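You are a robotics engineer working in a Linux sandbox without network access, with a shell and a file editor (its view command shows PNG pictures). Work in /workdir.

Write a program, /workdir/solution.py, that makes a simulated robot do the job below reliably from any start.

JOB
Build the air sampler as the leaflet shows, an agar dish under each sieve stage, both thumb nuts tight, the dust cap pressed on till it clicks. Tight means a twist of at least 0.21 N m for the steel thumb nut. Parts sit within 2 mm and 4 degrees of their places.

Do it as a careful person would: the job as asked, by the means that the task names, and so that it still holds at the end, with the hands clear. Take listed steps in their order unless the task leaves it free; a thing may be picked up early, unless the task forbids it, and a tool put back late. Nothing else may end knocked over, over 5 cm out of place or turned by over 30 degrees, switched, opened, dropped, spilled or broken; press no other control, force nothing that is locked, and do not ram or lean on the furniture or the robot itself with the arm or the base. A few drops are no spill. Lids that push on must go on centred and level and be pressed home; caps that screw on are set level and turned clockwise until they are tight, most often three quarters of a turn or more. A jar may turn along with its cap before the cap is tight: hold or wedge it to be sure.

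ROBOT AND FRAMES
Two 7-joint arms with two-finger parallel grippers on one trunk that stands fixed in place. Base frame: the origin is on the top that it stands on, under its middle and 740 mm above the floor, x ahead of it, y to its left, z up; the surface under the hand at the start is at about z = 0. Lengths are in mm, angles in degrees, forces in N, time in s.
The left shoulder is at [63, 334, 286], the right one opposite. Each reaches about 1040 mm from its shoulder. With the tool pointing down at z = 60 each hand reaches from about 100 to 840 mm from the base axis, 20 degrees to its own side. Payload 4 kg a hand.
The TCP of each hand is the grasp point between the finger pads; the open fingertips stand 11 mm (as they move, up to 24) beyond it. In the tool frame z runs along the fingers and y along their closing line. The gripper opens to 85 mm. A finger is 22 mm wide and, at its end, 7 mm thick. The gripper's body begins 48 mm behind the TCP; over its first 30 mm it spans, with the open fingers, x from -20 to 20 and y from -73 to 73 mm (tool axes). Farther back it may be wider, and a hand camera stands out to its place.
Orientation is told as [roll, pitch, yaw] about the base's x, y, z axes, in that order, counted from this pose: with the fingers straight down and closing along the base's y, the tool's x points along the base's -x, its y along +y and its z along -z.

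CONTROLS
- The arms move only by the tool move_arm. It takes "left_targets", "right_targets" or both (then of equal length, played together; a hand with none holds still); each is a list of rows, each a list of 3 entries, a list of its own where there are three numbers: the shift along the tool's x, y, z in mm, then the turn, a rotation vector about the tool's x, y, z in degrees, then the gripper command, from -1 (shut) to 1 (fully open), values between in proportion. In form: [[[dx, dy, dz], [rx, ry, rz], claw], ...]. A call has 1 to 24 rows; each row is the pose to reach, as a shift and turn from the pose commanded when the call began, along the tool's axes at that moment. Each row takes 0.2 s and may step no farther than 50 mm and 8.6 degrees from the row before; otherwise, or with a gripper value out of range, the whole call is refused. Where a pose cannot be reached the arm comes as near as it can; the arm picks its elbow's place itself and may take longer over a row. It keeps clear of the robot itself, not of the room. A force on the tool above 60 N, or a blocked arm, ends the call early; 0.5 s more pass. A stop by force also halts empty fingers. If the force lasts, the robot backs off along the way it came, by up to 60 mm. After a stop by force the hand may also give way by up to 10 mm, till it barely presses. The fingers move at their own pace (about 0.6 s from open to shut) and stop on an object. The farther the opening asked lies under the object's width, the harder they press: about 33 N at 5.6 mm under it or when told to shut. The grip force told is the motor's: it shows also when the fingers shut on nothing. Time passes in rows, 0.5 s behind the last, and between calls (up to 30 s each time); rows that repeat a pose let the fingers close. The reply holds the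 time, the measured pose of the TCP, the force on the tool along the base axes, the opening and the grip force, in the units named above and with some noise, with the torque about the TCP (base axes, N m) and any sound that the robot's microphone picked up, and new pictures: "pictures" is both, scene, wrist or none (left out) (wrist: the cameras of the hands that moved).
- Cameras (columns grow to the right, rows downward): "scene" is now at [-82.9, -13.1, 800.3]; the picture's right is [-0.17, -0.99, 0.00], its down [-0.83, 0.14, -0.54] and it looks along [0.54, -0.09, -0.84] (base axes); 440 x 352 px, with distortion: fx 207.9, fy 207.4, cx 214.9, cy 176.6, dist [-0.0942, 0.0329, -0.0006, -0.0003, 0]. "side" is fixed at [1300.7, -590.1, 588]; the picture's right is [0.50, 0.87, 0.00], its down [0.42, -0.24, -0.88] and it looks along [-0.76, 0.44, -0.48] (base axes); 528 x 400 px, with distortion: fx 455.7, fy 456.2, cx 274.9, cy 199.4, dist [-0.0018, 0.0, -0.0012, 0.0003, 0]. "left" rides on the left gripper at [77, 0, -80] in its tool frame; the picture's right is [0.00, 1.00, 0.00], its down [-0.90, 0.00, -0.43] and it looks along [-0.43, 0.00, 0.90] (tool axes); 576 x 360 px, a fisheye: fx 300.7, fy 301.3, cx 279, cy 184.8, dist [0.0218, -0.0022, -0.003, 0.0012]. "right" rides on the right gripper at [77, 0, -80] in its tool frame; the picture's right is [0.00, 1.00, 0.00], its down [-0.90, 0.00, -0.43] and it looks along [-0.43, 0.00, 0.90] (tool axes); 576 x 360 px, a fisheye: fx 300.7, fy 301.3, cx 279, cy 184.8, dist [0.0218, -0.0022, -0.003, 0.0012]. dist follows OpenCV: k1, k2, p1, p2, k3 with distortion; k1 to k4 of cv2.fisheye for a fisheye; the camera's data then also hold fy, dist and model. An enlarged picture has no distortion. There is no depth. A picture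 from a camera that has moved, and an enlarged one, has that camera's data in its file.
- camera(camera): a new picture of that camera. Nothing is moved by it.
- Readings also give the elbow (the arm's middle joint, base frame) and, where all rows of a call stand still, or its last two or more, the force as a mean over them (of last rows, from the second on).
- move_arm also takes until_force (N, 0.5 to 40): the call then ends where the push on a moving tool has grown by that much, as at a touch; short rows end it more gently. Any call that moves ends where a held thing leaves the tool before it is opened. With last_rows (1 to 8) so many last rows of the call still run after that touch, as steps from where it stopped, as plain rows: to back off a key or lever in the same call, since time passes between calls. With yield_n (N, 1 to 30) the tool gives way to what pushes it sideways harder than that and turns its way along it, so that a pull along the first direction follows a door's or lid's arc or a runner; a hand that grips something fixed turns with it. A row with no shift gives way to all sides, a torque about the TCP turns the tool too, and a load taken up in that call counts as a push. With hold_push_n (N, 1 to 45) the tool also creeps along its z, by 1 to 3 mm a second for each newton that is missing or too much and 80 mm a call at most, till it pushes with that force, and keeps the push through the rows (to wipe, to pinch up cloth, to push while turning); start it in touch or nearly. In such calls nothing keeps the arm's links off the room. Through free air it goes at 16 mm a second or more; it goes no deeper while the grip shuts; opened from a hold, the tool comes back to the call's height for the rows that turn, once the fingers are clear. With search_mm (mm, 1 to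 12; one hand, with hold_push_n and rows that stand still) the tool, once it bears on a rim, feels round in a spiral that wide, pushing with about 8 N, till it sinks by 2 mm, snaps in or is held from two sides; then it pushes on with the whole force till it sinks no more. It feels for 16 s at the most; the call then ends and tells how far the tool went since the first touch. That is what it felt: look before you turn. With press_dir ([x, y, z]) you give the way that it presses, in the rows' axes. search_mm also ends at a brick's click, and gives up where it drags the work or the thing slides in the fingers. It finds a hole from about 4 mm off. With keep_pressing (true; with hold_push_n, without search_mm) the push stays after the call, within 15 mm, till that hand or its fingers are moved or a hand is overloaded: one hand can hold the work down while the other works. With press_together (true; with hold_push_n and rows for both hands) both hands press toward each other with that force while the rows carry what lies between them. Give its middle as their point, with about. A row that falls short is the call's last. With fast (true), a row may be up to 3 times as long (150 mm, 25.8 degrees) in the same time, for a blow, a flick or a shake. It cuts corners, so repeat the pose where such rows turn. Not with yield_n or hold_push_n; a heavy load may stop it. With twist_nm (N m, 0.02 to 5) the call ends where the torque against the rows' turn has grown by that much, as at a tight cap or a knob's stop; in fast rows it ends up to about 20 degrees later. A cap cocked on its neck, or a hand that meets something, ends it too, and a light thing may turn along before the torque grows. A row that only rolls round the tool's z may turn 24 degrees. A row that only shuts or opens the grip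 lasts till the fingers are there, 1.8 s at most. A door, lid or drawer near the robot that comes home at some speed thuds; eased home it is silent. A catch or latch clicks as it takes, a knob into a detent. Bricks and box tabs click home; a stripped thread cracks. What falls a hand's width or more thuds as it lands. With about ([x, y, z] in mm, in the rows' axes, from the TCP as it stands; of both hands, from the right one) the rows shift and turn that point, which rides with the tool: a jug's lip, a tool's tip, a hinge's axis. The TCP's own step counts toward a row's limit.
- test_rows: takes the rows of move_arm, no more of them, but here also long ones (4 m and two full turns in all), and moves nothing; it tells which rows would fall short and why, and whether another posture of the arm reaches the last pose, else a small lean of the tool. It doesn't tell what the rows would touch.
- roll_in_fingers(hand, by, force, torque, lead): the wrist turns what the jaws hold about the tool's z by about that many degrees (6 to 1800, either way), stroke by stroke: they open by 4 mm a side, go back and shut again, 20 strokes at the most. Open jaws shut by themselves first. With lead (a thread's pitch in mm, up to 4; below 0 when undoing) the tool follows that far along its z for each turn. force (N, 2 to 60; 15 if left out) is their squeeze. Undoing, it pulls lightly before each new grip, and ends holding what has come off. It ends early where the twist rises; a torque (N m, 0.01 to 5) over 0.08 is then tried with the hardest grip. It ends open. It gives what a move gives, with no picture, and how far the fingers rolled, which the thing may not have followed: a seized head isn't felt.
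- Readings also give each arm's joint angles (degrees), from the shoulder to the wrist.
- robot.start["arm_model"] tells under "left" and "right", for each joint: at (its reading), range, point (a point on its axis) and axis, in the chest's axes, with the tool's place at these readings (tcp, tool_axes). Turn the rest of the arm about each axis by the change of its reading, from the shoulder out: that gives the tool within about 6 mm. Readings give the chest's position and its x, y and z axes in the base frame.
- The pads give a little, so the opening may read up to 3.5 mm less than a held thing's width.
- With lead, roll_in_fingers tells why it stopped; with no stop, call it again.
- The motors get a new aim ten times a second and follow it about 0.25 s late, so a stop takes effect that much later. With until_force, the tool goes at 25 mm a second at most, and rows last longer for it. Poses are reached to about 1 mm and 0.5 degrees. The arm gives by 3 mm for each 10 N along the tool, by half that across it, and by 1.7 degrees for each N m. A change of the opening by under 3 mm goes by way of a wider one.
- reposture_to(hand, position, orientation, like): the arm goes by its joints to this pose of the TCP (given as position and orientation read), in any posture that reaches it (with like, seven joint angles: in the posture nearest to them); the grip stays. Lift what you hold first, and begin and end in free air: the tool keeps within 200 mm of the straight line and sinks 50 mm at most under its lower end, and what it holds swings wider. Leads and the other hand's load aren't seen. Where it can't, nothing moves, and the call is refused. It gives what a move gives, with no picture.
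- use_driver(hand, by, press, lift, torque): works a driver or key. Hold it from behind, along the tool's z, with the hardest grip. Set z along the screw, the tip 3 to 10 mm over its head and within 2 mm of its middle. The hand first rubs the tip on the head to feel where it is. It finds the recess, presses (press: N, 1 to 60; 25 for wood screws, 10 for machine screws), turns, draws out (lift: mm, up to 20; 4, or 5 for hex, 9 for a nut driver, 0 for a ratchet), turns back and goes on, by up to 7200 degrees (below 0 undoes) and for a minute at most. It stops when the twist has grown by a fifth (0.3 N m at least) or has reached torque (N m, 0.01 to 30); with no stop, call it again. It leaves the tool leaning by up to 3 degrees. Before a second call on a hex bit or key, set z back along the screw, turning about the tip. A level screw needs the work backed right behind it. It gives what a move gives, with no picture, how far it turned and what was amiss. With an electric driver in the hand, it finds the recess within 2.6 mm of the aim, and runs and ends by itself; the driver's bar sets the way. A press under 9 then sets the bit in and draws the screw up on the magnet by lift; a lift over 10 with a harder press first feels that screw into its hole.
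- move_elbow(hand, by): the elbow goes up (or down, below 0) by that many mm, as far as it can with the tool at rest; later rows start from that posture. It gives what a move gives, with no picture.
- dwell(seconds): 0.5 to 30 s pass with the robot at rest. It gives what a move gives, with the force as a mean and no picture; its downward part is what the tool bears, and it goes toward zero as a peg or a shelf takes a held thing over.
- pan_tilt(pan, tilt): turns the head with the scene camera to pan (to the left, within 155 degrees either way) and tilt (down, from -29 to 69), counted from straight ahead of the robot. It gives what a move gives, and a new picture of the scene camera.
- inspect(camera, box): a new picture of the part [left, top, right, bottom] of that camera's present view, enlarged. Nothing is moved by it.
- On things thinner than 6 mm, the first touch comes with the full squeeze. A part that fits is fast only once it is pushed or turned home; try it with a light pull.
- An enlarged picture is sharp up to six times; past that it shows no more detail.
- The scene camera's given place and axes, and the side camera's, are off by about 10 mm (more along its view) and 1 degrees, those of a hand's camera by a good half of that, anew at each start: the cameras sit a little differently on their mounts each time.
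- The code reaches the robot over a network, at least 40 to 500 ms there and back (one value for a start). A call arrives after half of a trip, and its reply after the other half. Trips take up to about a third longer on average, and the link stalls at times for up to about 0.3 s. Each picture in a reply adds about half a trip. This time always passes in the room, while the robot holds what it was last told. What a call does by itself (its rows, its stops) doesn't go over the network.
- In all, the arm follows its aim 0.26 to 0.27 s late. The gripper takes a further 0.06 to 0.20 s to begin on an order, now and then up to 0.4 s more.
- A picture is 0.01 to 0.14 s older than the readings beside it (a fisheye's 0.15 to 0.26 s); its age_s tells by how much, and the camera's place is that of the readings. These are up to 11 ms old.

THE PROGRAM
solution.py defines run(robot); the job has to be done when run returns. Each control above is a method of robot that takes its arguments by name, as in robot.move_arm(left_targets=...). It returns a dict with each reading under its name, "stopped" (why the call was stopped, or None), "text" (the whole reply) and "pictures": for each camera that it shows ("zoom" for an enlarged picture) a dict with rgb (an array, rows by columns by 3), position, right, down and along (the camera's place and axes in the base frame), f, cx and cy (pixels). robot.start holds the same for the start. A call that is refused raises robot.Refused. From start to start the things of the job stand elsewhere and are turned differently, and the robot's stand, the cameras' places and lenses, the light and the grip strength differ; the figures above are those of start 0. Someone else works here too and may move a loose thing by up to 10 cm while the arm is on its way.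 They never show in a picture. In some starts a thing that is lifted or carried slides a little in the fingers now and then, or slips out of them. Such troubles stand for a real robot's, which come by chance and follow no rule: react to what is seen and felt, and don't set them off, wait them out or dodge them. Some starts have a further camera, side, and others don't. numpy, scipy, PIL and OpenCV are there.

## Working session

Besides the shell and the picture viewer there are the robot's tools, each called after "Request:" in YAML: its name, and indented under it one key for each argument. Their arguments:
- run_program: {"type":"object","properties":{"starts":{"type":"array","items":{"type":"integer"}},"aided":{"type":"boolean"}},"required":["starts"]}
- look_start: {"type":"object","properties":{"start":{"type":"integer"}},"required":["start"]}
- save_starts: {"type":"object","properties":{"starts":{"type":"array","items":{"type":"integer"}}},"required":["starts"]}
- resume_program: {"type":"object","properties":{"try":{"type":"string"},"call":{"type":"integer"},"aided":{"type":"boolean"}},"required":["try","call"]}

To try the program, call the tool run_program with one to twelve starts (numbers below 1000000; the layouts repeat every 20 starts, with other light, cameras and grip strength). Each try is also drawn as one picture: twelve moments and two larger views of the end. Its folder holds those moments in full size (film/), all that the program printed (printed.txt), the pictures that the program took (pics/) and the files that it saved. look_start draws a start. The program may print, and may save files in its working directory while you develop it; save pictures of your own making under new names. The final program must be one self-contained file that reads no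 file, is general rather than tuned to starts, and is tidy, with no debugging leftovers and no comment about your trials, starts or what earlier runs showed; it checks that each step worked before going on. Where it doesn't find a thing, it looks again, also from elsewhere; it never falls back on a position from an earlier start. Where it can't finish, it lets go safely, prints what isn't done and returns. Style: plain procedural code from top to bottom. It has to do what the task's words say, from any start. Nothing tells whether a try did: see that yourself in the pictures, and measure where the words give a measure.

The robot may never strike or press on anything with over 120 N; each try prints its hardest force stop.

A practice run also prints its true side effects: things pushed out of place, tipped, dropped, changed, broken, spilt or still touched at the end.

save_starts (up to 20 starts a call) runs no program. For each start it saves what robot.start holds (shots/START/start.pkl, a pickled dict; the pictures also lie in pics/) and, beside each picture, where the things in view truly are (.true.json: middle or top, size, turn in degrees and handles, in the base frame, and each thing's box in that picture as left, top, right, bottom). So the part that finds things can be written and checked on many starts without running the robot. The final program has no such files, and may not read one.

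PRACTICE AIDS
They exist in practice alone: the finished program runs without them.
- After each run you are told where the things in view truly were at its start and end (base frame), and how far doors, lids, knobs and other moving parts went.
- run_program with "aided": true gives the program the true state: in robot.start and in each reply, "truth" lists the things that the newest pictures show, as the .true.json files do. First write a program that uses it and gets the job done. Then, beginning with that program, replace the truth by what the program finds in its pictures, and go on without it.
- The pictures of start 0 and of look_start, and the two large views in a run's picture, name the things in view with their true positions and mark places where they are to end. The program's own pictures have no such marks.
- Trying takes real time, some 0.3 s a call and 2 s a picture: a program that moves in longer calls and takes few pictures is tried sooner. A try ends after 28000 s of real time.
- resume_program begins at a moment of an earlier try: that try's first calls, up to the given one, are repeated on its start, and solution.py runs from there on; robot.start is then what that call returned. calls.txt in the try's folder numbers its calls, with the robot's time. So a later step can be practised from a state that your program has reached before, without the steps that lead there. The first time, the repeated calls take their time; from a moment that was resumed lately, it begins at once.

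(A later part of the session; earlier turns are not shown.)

```bash
cd /workdir; ls; ls dev dev/src runs; cat dev/build.sh; cat dev/src/10_head.py dev/src/20_geom.py
```

```text
__pycache__
dev
pics
runs
shots
solution.py
start0
dev:
__pycache__
a.png
build.sh
fake.py
grip.py
lm.py
m_left.png
m_right.png
m_scene.png
m_side.png
meas.py
meas2.py
meas3.py
meas4.py
mm.py
mont.py
rect.py
sol.py
src
t_survey.py
tmp
top.py
tr.py
x004.npy
x004b.npy
xlib.py

dev/src:
10_head.py
20_geom.py
30_move.py
40_see.py
90_run.py

runs:
002_start0
003_start0
004_start0
005_start0
005_start18
005_start4
006_start18
#!/bin/bash
cd /workdir; cat dev/src/*.py > dev/sol.py; cat dev/sol.py ${1:+dev/$1} > solution.py; python3 -m py_compile solution.py && wc -l solution.py
"""Builds the air sampler: dishes and sieve stages, inlet cone, yoke, thumb nuts, dust cap.

Lengths are in mm and angles in degrees. A pose of a hand is [x, y, z, heading, lean]: the TCP,
the compass direction of the hand's camera, and how far the fingers lean out in that direction.
A place of a thing is [x, y, z, yaw, tip_x, tip_y]: the middle of its underside, its turn about
the vertical, and how far it is tipped about the base's x and y.
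"""
from types import SimpleNamespace

import cv2
import numpy as np
from scipy.ndimage import map_coordinates
from scipy.optimize import least_squares
from scipy.spatial import Delaunay
from scipy.spatial.transform import Rotation

HANDS = ("left", "right")
SIDE = {"left": 1, "right": -1}
SHOULDER = {"left": np.array([60.0, 330.0, 286.0]), "right": np.array([60.0, -330.0, 286.0])}
UPPER_ARM, FOREARM, WRIST_TO_TCP = 420.8, 314.3, 309.4
TOOL_DOWN = np.diag([-1.0, 1.0, -1.0])
CAMERA_IN_TOOL = np.array([77.0, 0.0, -80.0])
CAMERA_PITCH = 25.5
UP = np.array([0.0, 0.0, 1.0, 0.0, 0.0])

# The steps of the leaflet, from the base upward.
COLOURS = ("blue", "green", "yellow", "orange", "red")
STEPS = [name for colour in COLOURS for name in ("dish", colour)] + ["cone", "yoke", "nut", "nut", "cap"]

# The sampler's base: its plate, the seat of the first stage, and the two tie rods.
PLATE_HALF, PLATE_TOP = (95.0, 50.0), 8.0
SEAT_Z, SPIGOT, STAGE_PITCH = 30.0, 5.0, 21.0
ROD_OFFSET, COLLAR_Z, STUD_Z = 65.0, 165.0, 184.0

# Per kind of part: outer radius, height, width between the pads, height of the fingertips above
# its underside when it is fitted, and half of its straight length.
KINDS = {
    "dish": SimpleNamespace(radius=17.5, height=13.0, width=35.0, grip=6.5, half_length=0.0),
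    "stage": SimpleNamespace(radius=27.0, height=26.0, width=54.0, grip=4.0, half_length=0.0),
    "cone": SimpleNamespace(radius=27.0, height=56.0, width=16.0, grip=33.0, half_length=0.0),
    "yoke": SimpleNamespace(radius=17.0, height=10.0, width=34.0, grip=1.8, half_length=82.0),
    "nut": SimpleNamespace(radius=14.0, height=15.0, width=28.0, grip=3.0, half_length=0.0),
    "cap": SimpleNamespace(radius=12.0, height=16.0, width=23.5, grip=3.0, half_length=0.0),
}

S = SimpleNamespace()


class Setback(Exception):
    """A step went wrong in a way that allows another attempt."""


class Lost(Setback):
    """The held part has left the fingers."""


# ---------------------------------------------------------------- geometry and arm model

def wrap(angle):
    return (np.asarray(angle) + 180.0) % 360.0 - 180.0


def compass(angle):
    """Level unit vectors in the given directions."""
    angle = np.radians(angle)
    return np.stack([np.cos(angle), np.sin(angle), np.zeros_like(angle)], -1)


def bearing(vector):
    return np.degrees(np.arctan2(vector[..., 1], vector[..., 0]))


def rotation(vector):
    return Rotation.from_rotvec(vector, degrees=True).as_matrix()


def place_at(x, y, z=0.0, yaw=0.0):
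    return np.array([x, y, z, yaw, 0.0, 0.0])


def place_axes(place):
    return rotation([place[4], place[5], 0.0]) @ rotation([0.0, 0.0, place[3]])


def tool_axes(pose):
    """The tool's x, y and z as columns, for one pose or for many."""
    out, lean = compass(pose[..., 3]), np.radians(pose[..., 4:5])
    x = out * np.cos(lean) + UP[:3] * np.sin(lean)
    z = out * np.sin(lean) - UP[:3] * np.cos(lean)
    return np.stack([x, np.cross(z, x), z], -1)


def fingertip(opening):
    """How far the fingertips stand beyond the TCP: they swing forward as they close."""
    return np.sqrt(57.5 ** 2 - (opening / 2 - 5.5) ** 2) - 33.0


def posture(hand, poses):
    """The elbow-up posture for each pose, and whether it keeps away from the arm's limits."""
    axes = tool_axes(poses)
    x, z = axes[..., 0], axes[..., 2]
    reach = poses[..., :3] - WRIST_TO_TCP * z - SHOULDER[hand]
    radius, span = np.hypot(reach[..., 0], reach[..., 1]), np.linalg.norm(reach, axis=-1)
    bend = np.arccos(np.clip((span ** 2 - UPPER_ARM ** 2 - FOREARM ** 2) / (2 * UPPER_ARM * FOREARM), -1, 1))
    lift = np.arctan2(radius, reach[..., 2]) - np.arctan2(FOREARM * np.sin(bend), UPPER_ARM + FOREARM * np.cos(bend))
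    swing = bearing(reach)
    out, across = compass(swing), compass(swing + 90)
    forearm = out * np.sin(lift + bend)[..., None] + UP[:3] * np.cos(lift + bend)[..., None]
    under = np.cross(across, forearm)
    z_under, z_across = (z * under).sum(-1), (z * across).sum(-1)
    sign = np.where(z_under < 0, -1.0, 1.0)
    roll = np.arctan2(sign * z_across, sign * z_under)
    flex = sign * np.degrees(np.arccos(np.clip((z * forearm).sum(-1), -1, 1)))
    hinge = across * np.cos(roll)[..., None] - under * np.sin(roll)[..., None]
    twist = np.degrees(np.arctan2((x * hinge).sum(-1), (x * np.cross(z, hinge)).sum(-1)))
    in_plane = np.abs(z_across) < 0.2
    turned = np.abs(np.where(in_plane, wrap(poses[..., 3] - swing), twist))
    good = (radius > 110) & (span > 258) & (span < 727) & (np.abs(flex) < 110) & (turned < 155)
    good &= (in_plane | (z_under > 0.12)) & (np.abs(swing) < 150)
    mirror = -SIDE[hand]
    joints = np.stack([mirror * swing, np.degrees(lift), 0 * swing, np.degrees(bend),
                       -mirror * np.degrees(roll), flex, mirror * twist], -1)
    elbow = SHOULDER[hand] + UPPER_ARM * (out * np.sin(lift)[..., None] + UP[:3] * np.cos(lift)[..., None])
    return SimpleNamespace(good=good, joints=joints, elbow=elbow, wrist=reach + SHOULDER[hand], span=span, turned=turned)


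def to_polar(hand, pose):
    """A pose as the wrist's radius and swing about the shoulder, height, relative heading and lean."""
    reach = pose[:3] - WRIST_TO_TCP * tool_axes(pose)[:, 2] - SHOULDER[hand]
    swing = bearing(reach)
    return np.array([np.hypot(reach[0], reach[1]), swing, pose[2], wrap(pose[3] - swing), pose[4]])


def from_polar(hand, polar):
    heading, lean = polar[..., 1] + polar[..., 3], polar[..., 4]
    flat = (SHOULDER[hand] + polar[..., :1] * compass(polar[..., 1])
            + WRIST_TO_TCP * np.sin(np.radians(lean))[..., None] * compass(heading))
    return np.stack([flat[..., 0], flat[..., 1], polar[..., 2], heading, lean], -1)


# ---------------------------------------------------------------- obstacles

def lattice(low, high, step=12.0):
    """Spheres of radius 0 that fill a box."""
    ticks = [np.linspace(a, b, int(np.ceil(abs(b - a) / step)) + 1) for a, b in zip(low, high)]
    return np.stack(np.meshgrid(*ticks, [0.0]), -1).reshape(-1, 4)


def hand_spheres(opening):
    """The hand as spheres [x, y, z, radius] in the tool frame."""
    half, tip = opening / 2, fingertip(opening)
    finger = [lattice((-11, half, tip), (11, half + 7, tip)),
              lattice((-11, half, tip - 30), (11, half + 14, tip - 6))]
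    for share in np.linspace(0, 1, 5):
        z, outer = (1 - share) * (tip - 39) - share * 92, (1 - share) * (half + 31) + share * 68
        finger += [lattice((-15, outer, z), (15, outer, z), 15), lattice((-20, outer - 30, z), (20, outer - 15, z), 20)]
    finger = np.vstack(finger)
    wrist = [[0, 0, -110, 40], [0, 0, -135, 41]] + [[0, 0, z, 48] for z in np.linspace(-170, -WRIST_TO_TCP, 5)]
    return np.vstack([finger, finger * [1, -1, 1, 1], wrist,
                      lattice((-20, -22, -48), (20, 22, -48), 15),
                      lattice((-54, -15, -120), (-34, 15, -80), 20),
                      lattice((60, -14, -120), (98, 14, -80), 20),
                      lattice((36, -46, -165), (78, 46, -143), 22)])


def load_spheres(held):
    """The held part's underside as spheres in the tool frame."""
    kind = KINDS[held.part.kind]
    if kind.half_length:
        rim = lattice((-kind.half_length, -kind.radius, 0), (kind.half_length, kind.radius, 0))[:, :3]
    else:
        rim = np.vstack([kind.radius * compass(np.arange(0, 360, 22.5)), [[0, 0, 0]]])
    return np.c_[held.origin + rim @ held.axes.T, np.zeros(len(rim))]


def column(centre, radius, top, bottom=-50.0):
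    """An upright obstacle: x, y, yaw, half length, half width, rounding, bottom, top."""
    return [centre[0], centre[1], 0.0, 0.0, 0.0, radius, bottom, top]


def block(centre, yaw, half_length, half_width, top, bottom=-50.0):
    return [centre[0], centre[1], yaw, half_length, half_width, 0.0, bottom, top]


def rod_places():
    return [S.base[:3] + sign * ROD_OFFSET * compass(S.base[3]) for sign in (1, -1)]


def part_obstacles(part):
    kind, place = KINDS[part.kind], part.place
    if kind.half_length:
        return [block(place, place[3], kind.half_length, kind.radius, place[2] + kind.height)]
    if part.kind == "cone":
        return [column(place, radius, place[2] + top) for radius, top in ((27, 20), (21, 30), (8, 56))]
    return [column(place, kind.radius, place[2] + kind.height)]


def outer_side_open(hand):
    """The leaflet has its back to the wall; the arm on that side must not swing outward."""
    return S.leaflet is not None and SIDE[hand] * compass(S.leaflet[3] + 90)[1] < 0.5


def obstacles(hand, skip=()):
    """All that is known to stand in this hand's way, but for the parts to skip."""
    found = [column((0, 0), 54, 48), block((-27, 0), 0, 95, 28, 102), column((-85, 0), 80, 900, 720)]
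    found += [column((-10 - 0.13 * (z - 50), 0), 28, z + 100, z) for z in range(100, 800, 100)]
    for other in HANDS:
        found += [column(SHOULDER[other], 49, 200), column(SHOULDER[other], 75, 345, 200)]
        if not outer_side_open(other):
            found.append(block((0, SIDE[other] * 900), 0, 2000, 495, 2000))
        if other != hand:
            pose, arm = S.aim[other], posture(other, S.aim[other])
            found.append(column(pose, 100, pose[2] + 350, pose[2] - 30))
            links = np.vstack([np.linspace(SHOULDER[other], arm.elbow, 6), np.linspace(arm.elbow, arm.wrist, 5)])
            found += [column(point, 65, point[2] + 65, point[2] - 65) for point in links]
    if S.leaflet is None or S.base is None:
        return np.array(found + [block((0, 0), 0, 2000, 2000, 280)])
    back = compass(S.leaflet[3] + 90)
    for depth in range(0, 135, 15):
        found.append(block(S.leaflet[:3] + back * (depth + 200) / 2, S.leaflet[3], 220, (210 - depth) / 2, 2 * depth + 30))
    found += [block(S.base, S.base[3], *PLATE_HALF, PLATE_TOP + 3), column(S.base, 32, SEAT_Z),
              column(S.base, 23, SEAT_Z + SPIGOT), block(S.base, S.base[3], 6, 56, 24)]
    for rod in rod_places():
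        found += [column(rod, 8, COLLAR_Z), column(rod, 4, STUD_Z)]
    for part in S.parts:
        if part.place is not None and not any(part is other for other in skip):
            found += part_obstacles(part)
    return np.array(found)


def distances(points, things):
    """Signed distances of points (rows) from obstacles (columns)."""
    things = things.astype(np.float32)
    points = points.astype(np.float32)
    cos, sin = np.cos(np.radians(things[:, 2])), np.sin(np.radians(things[:, 2]))
    dx, dy, z = points[:, :1] - things[:, 0], points[:, 1:2] - things[:, 1], points[:, 2:3]
    along = np.maximum(np.abs(dx * cos + dy * sin) - things[:, 3], 0)
    across = np.maximum(np.abs(dy * cos - dx * sin) - things[:, 4], 0)
    level = np.sqrt(along ** 2 + across ** 2) - things[:, 5]
    upright = np.maximum(z - things[:, 7], things[:, 6] - z)
    return np.maximum(level, upright)


def clearance(hand, poses, opening, things, held=None):
    """For each pose, the least gap (up to 40 mm) between the arm with its load and the obstacles."""
    spheres = hand_spheres(opening)
    if held is not None:
        spheres = np.vstack([spheres, load_spheres(held)])
    arm = posture(hand, poses)
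    shares = np.linspace(0.15, 0.75, 4)[:, None]
    radii = np.r_[spheres[:, 3], np.full(len(shares), 55.0)]
    behind_fingers = np.r_[spheres[:, 2] < -45, np.ones(len(shares), bool)]
    gaps = np.empty(len(poses))
    for i, (pose, axes) in enumerate(zip(poses, tool_axes(poses))):
        points = np.vstack([pose[:3] + spheres[:, :3] @ axes.T, arm.wrist[i] + shares * (arm.elbow[i] - arm.wrist[i])])
        near = things[distances(np.vstack([pose[:3] - 70 * axes[:, 2], arm.wrist[i], points[-2]]), things).min(0) < 175]
        gap = (distances(points, near) - radii[:, None]).min() if len(near) else 40.0
        gaps[i] = min(40.0, gap, (points[:, 2] - radii)[behind_fingers].min())
    return gaps
```

```bash
cd /workdir; cat dev/src/30_move.py dev/src/40_see.py dev/src/90_run.py dev/t_survey.py dev/fake.py dev/tr.py
```

```text
# ---------------------------------------------------------------- moving

def note(reply):
    S.reading.update({key: value for key, value in reply.items() if key != "pictures"})
    return reply


def measured(hand):
    """The TCP and the tool's axes as last read."""
    turn = Rotation.from_euler("xyz", S.reading[hand + "_orientation"], degrees=True)
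    return np.array(S.reading[hand + "_position"], float), turn.as_matrix() @ TOOL_DOWN


def measured_pose(hand):
    position, axes = measured(hand)
    heading = bearing(axes[:, 1]) + 90
    lean = np.degrees(np.arctan2(axes[:, 2] @ compass(heading), -axes[2, 2]))
    return np.r_[position, heading, lean]


def take_aim_from_reading(hand):
    """After a stop the commanded pose is unknown: the measured one stands in for it."""
    S.aim[hand] = measured_pose(hand)
    S.aim_axes[hand] = measured(hand)[1]


def check_hold(hand, reply):
    held = S.held[hand]
    if held is not None and reply[hand + "_gripper_width"] < KINDS[held.part.kind].width - 5:
        raise Lost(f"the {held.part.name} has slipped out of the fingers")


def follow(hand, poses, opening=None, **options):
    """Plays the poses as rows. Gives the last reply; a stop leaves the remaining rows out."""
    if opening is not None:
        S.opening[hand] = float(np.clip(opening, 0, 85))
    poses, claw = list(poses), S.opening[hand] / 42.5 - 1
    while True:
        rows, origin, axes = [], S.aim[hand][:3], S.aim_axes[hand]
        while poses and len(rows) < 24:
            turn = Rotation.from_matrix(axes.T @ tool_axes(poses[0])).as_rotvec(degrees=True)
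            if np.linalg.norm(turn) > 160:
                break
            S.aim[hand] = np.array(poses.pop(0))
            rows.append([(axes.T @ (S.aim[hand][:3] - origin)).tolist(), turn.tolist(), claw])
        S.aim_axes[hand] = tool_axes(S.aim[hand])
        reply = note(S.robot.move_arm(**{hand + "_targets": rows}, **options))
        if reply["stopped"]:
            take_aim_from_reading(hand)
        check_hold(hand, reply)
        if reply["stopped"] or not poses:
            return reply


def paced(curve, speed=45.0):
    """Rows along a finely sampled curve of poses, easing in and out."""
    steps = np.diff(curve, axis=0)
    effort = np.maximum(np.linalg.norm(steps[:, :3], axis=1) / speed, np.hypot(steps[:, 3], steps[:, 4]) / 7.8)
    length = np.r_[0, np.cumsum(effort + 1e-9)]
    pace = np.ones(int(np.ceil(length[-1])) + 1)
    pace[[0, -1]] = 0.5
    marks = np.cumsum(pace) / pace.sum() * length[-1]
    return np.stack([np.interp(marks, length, values) for values in curve.T], -1)


def line(start, end, speed=45.0):
    end = np.r_[end[:3], start[3] + wrap(end[3] - start[3]), end[4]]
    return paced(np.linspace(start, end, 2), speed)


def glide(hand, pose, opening=None, speed=45.0, rest=1):
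    """Straight to a pose through free air, and to rest there."""
    reply = follow(hand, list(line(S.aim[hand], pose, speed)) + [pose] * rest, opening)
    if reply["stopped"]:
        raise Setback(f"the {hand} arm was stopped: {reply['stopped']}")


def feel_along(hand, pose, force, speed=5.0):
    """Straight to a pose, ending early at a touch. Tells whether it touched."""
    return bool(follow(hand, line(S.aim[hand], pose, speed), until_force=force)["stopped"])


def set_fingers(hand, opening):
    return follow(hand, [S.aim[hand]] * 2, opening)


def routes(hand, goal):
    """Ways to the goal that rise, swing about the shoulder and sink; the short, low ones first."""
    start, end = to_polar(hand, S.aim[hand]), to_polar(hand, goal)
    floor = max(start[2], end[2])
    heights = [floor] + [z for z in (110, 150, 200, 240, 280, 330, 390) if z > floor + 15]
    options = []
    for height in heights:
        first, last = np.r_[start[:2], height, start[3:]], np.r_[end[:2], height, end[3:]]
        vias = [[], [np.r_[first[:3], last[3:]]], [np.r_[last[:3], first[3:]]],
                [np.r_[first[:3], 0, first[4]], np.r_[last[:3], 0, last[4]]]]
        for radius in (170, 270, 420, 560):
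            vias.append([np.r_[radius, (first[1:] + last[1:]) / 2]])
            for heading in (first[3], last[3], 0.0):
                vias.append([np.r_[radius, first[1:3], heading, first[4]], np.r_[radius, last[1:3], heading, last[4]]])
        for via in vias:
            corners = [start, first, *via, last, end]
            legs = [paced(from_polar(hand, np.linspace(a, b, 16)))
                    for a, b in zip(corners, corners[1:]) if np.abs(a - b).max() > 1e-6]
            path = np.vstack(legs + [goal])
            options.append((len(path) + 0.04 * height, path))
    return [path for _, path in sorted(options, key=lambda option: option[0])]


def plan_route(hand, goal, opening, skip=()):
    things, held = obstacles(hand, skip), S.held[hand]
    ends = np.array([S.aim[hand], goal])
    end_gaps = clearance(hand, ends, opening, things, held)
    for path in routes(hand, goal):
        from_ends = np.linalg.norm(path[:, None, :2] - ends[:, :2], axis=2)
        turned = np.abs(wrap(path[:, None, 3] - ends[:, 3]))
        wanted = np.minimum(22.0, (end_gaps - 3 + 0.1 * from_ends + 0.2 * turned).min(1))
        if not (posture(hand, path).good | (from_ends[:, 0] + turned[:, 0] < 20)).all():
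            continue
        between = (path[1:] + path[:-1]) / 2
        between[:, 3] = path[:-1, 3] + wrap(np.diff(path[:, 3])) / 2
        checks = [(path[::3], wanted[::3]), (path, wanted), (between, np.minimum(wanted[1:], wanted[:-1]))]
        if all((clearance(hand, poses, opening, things, held) >= least).all() for poses, least in checks):
            return path
    return None


def reposture(hand, pose):
    """Goes to a pose by the joints, with the elbow up."""
    orientation = Rotation.from_matrix(tool_axes(pose) @ TOOL_DOWN).as_euler("xyz", degrees=True)
    reply = note(S.robot.reposture_to(hand=hand, position=pose[:3].tolist(), orientation=orientation.tolist(),
                                      like=posture(hand, pose).joints.tolist()))
    S.aim[hand], S.aim_axes[hand] = np.array(pose), tool_axes(pose)
    if reply["stopped"]:
        take_aim_from_reading(hand)
        raise Setback(f"the {hand} arm was stopped: {reply['stopped']}")


def travel(hand, goal, opening=None, skip=()):
    """Takes the hand to a pose round all that is known to be in the way."""
    if opening is None:
        opening = S.opening[hand]
    held = S.held[hand]
    width = KINDS[held.part.kind].width if held else max(opening, S.opening[hand])
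    path = plan_route(hand, goal, width, skip)
    if path is None:
        raise Setback(f"no clear way for the {hand} hand")
    reply = follow(hand, list(path) + [goal], opening)
    if reply["stopped"]:
        raise Setback(f"the {hand} arm was stopped: {reply['stopped']}")
    if np.linalg.norm(measured(hand)[0] - goal[:3]) > 6:
        take_aim_from_reading(hand)
        raise Setback(f"the {hand} hand fell short of its goal")


def rest_pose(hand):
    swing = SIDE[hand] * (50.0 if outer_side_open(hand) else -14.0)
    return from_polar(hand, np.array([290.0, swing, 420.0, 0.0, 0.0]))


def park(hand):
    if np.linalg.norm(S.aim[hand][:3] - rest_pose(hand)[:3]) > 5:
        travel(hand, rest_pose(hand))


def viewpoints(hand, target, ranges, leans=(-15, 0, 12, 25, 40, 55)):
    """Poses that have the target near the middle of the hand camera's picture."""
    grid = np.stack(np.meshgrid(np.arange(0.0, 360, 15), leans, ranges), -1).reshape(-1, 3)
    poses = np.c_[np.zeros((len(grid), 3)), grid[:, :2]]
    slant = np.radians(grid[:, 1:2] - CAMERA_PITCH + 4)
    sight = compass(grid[:, 0]) * np.sin(slant) - UP[:3] * np.cos(slant)
    poses[:, :3] = target[:3] - grid[:, 2:] * sight - tool_axes(poses) @ CAMERA_IN_TOOL
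    keep = posture(hand, poses).good
    return poses[keep], np.degrees(np.abs(slant[keep, 0])), grid[keep, 2]


def go_and_view(hand, target, ranges, wish=None):
    """Moves to a clear viewpoint of the target, steep and near by unless a wish says otherwise."""
    poses, slants, spans = viewpoints(hand, target, ranges)
    if not len(poses):
        return False
    here = to_polar(hand, S.aim[hand])
    turns = np.array([abs(to_polar(hand, pose)[3] - here[3]) for pose in poses])
    costs = slants + 0.08 * spans + 0.1 * turns + 0.03 * np.linalg.norm(poses[:, :3] - S.aim[hand][:3], axis=1)
    if wish is not None:
        costs = wish(poses, spans)
    things, tries = obstacles(hand), 0
    for pose in poses[np.argsort(costs)]:
        if clearance(hand, pose[None], 85.0, things)[0] < 24:
            continue
        try:
            travel(hand, pose, 85.0)
            return True
        except Setback:
            tries += 1
            if tries == 4:
                break
    return False


# ---------------------------------------------------------------- pictures

def zoom(hand, target, radius):
    """An enlarged picture of what lies within the radius round the target, or None if out of view."""
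    lens = S.robot.start["pictures"][hand]
    position, axes = measured(hand)
    ray = (target[:3] - position - axes @ CAMERA_IN_TOOL) @ axes @ rotation([0, -CAMERA_PITCH, 0])
    off_axis = np.arctan2(np.hypot(ray[0], ray[1]), ray[2])
    towards = np.array([ray[1], -ray[0]]) / max(np.hypot(ray[0], ray[1]), 1e-6)
    middle = np.array([lens["cx"], lens["cy"]]) + lens["f"] * off_axis * towards
    half = max(36.0, 0.9 * lens["f"] * np.arctan(radius / np.linalg.norm(ray)))
    size = np.array(lens["rgb"].shape[1::-1])
    low, high = np.clip(middle - half, 0, size), np.clip(middle + half, 0, size)
    if (high - low).min() < 24:
        return None
    reply = S.robot.inspect(camera=hand, box=[int(value) for value in (*low, *high)])
    picture = reply["pictures"]["zoom"]
    left, _, right = np.linalg.svd(np.array([picture["right"], picture["down"], picture["along"]], float).T)
    return SimpleNamespace(hand=hand, rgb=np.asarray(picture["rgb"]), position=np.array(picture["position"], float),
                           axes=left @ right, f=picture["f"], middle=np.array([picture["cx"], picture["cy"]]))


def begin(robot):
    S.robot, S.reading = robot, dict(robot.start)
    S.aim, S.aim_axes, S.opening = {}, {}, {hand: 85.0 for hand in HANDS}
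    S.held = {hand: None for hand in HANDS}
    S.mount = {hand: np.zeros(7) for hand in HANDS}
    S.base, S.leaflet, S.parts = None, None, []
    for hand in HANDS:
        take_aim_from_reading(hand)
    for hand in HANDS:
        reposture(hand, rest_pose(hand))


import pickle,time
def run(robot):
    begin(robot); V=[]
    for hand in HANDS:
        s=SIDE[hand]
        for x,y in ((-50,150),(250,150),(550,150),(850,150),(850,450),(550,450),(250,450),(-50,450)):
            T=np.array([x,s*y,0.]); t=time.process_time()
            ok=go_and_view(hand,T,(480,600,720))
            print(hand,T,ok,S.aim[hand].round(),S.reading['time_s'],S.reading[hand+'_joint angles'],round(time.process_time()-t,1),(measured(hand)[0]-S.aim[hand][:3]).round(1))
            if ok:
                v=zoom(hand,T,240); v.target=T; V.append(v)
        park(hand)
    pickle.dump(V,open('views.pkl','wb'))
    print('done',S.reading['time_s'],' '*1500)
"a kinematic stand-in for the robot, to test planning offline"
import sys,pickle,numpy as np
from scipy.spatial.transform import Rotation as Rot
R0=np.diag([-1.,1,-1])
class Fake:
    class Refused(Exception): pass
    def __init__(s,i):
        s.start=pickle.load(open(f'/workdir/shots/{i}/start.pkl','rb')); s.r={k:v for k,v in s.start.items() if k!='pictures'}
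        s.P={h:(np.array(s.r[h+'_position']),Rot.from_euler('xyz',s.r[h+'_orientation'],degrees=True).as_matrix()@R0) for h in('left','right')}; s.calls=0
    def out(s):
        s.calls+=1
        for h,(p,R) in s.P.items(): s.r[h+'_position']=list(p); s.r[h+'_orientation']=list(Rot.from_matrix(R@R0).as_euler('xyz',degrees=True))
        return dict(s.r,stopped=None)
    def reposture_to(s,hand,position,orientation,like):
        s.P[hand]=(np.array(position),Rot.from_euler('xyz',orientation,degrees=True).as_matrix()@R0); return s.out()
    def move_arm(s,left_targets=None,right_targets=None,**k):
        h='left' if left_targets else 'right'; rows=left_targets or right_targets; p,R=s.P[h]; assert 1<=len(rows)<=24
        a,b=np.zeros(3),np.zeros(3)
        for d,w,c in rows:
            assert np.linalg.norm(np.array(d)-a)<=50,(d,a); assert (Rot.from_rotvec(b,degrees=True).inv()*Rot.from_rotvec(w,degrees=True)).magnitude()<=np.radians(8.6),(w,b); assert -1<=c<=1; a,b=np.array(d),np.array(w)
        s.P[h]=(p+R@a,R@Rot.from_rotvec(b,degrees=True).as_matrix()); s.r['time_s']+=.2*len(rows)+.7; s.r[h+'_gripper_width']=(c+1)*42.5+7; return s.out()
    def inspect(s,camera,box): return dict(pictures=dict(zoom=dict(s.start['pictures'][camera])))
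import pickle,json,glob,numpy as np
def truth(i):
    th={}
    for f in glob.glob(f'shots/{i}/pics/*.true.json'):
        for t in json.load(open(f))['things']:
            th[(t['name'],tuple(t['centre']))]=t
    return list(th.values())
if __name__=='__main__':
  for i in range(20):
    s=pickle.load(open(f'shots/{i}/start.pkl','rb'))
    T=truth(i)
    print(i,len(T),'L',s['left_position'],s['left_orientation'],'R',s['right_position'],s['right_orientation'],s['head pan, tilt'], 'sh',s['arm_model']['left']['point'][0],s['arm_model']['right']['point'][0], s['chest position'])
    print('   ','; '.join(f"{t['name'].split()[0] if 'sieve' in t['name'] else t['name'].split()[-1]} {int(t['centre'][0])},{int(t['centre'][1])}"+(f" y{int(t['yaw'])}" if t['name'].split()[-1] in('yoke','leaflet') else '') for t in sorted(T,key=lambda t:t['name'])))
```

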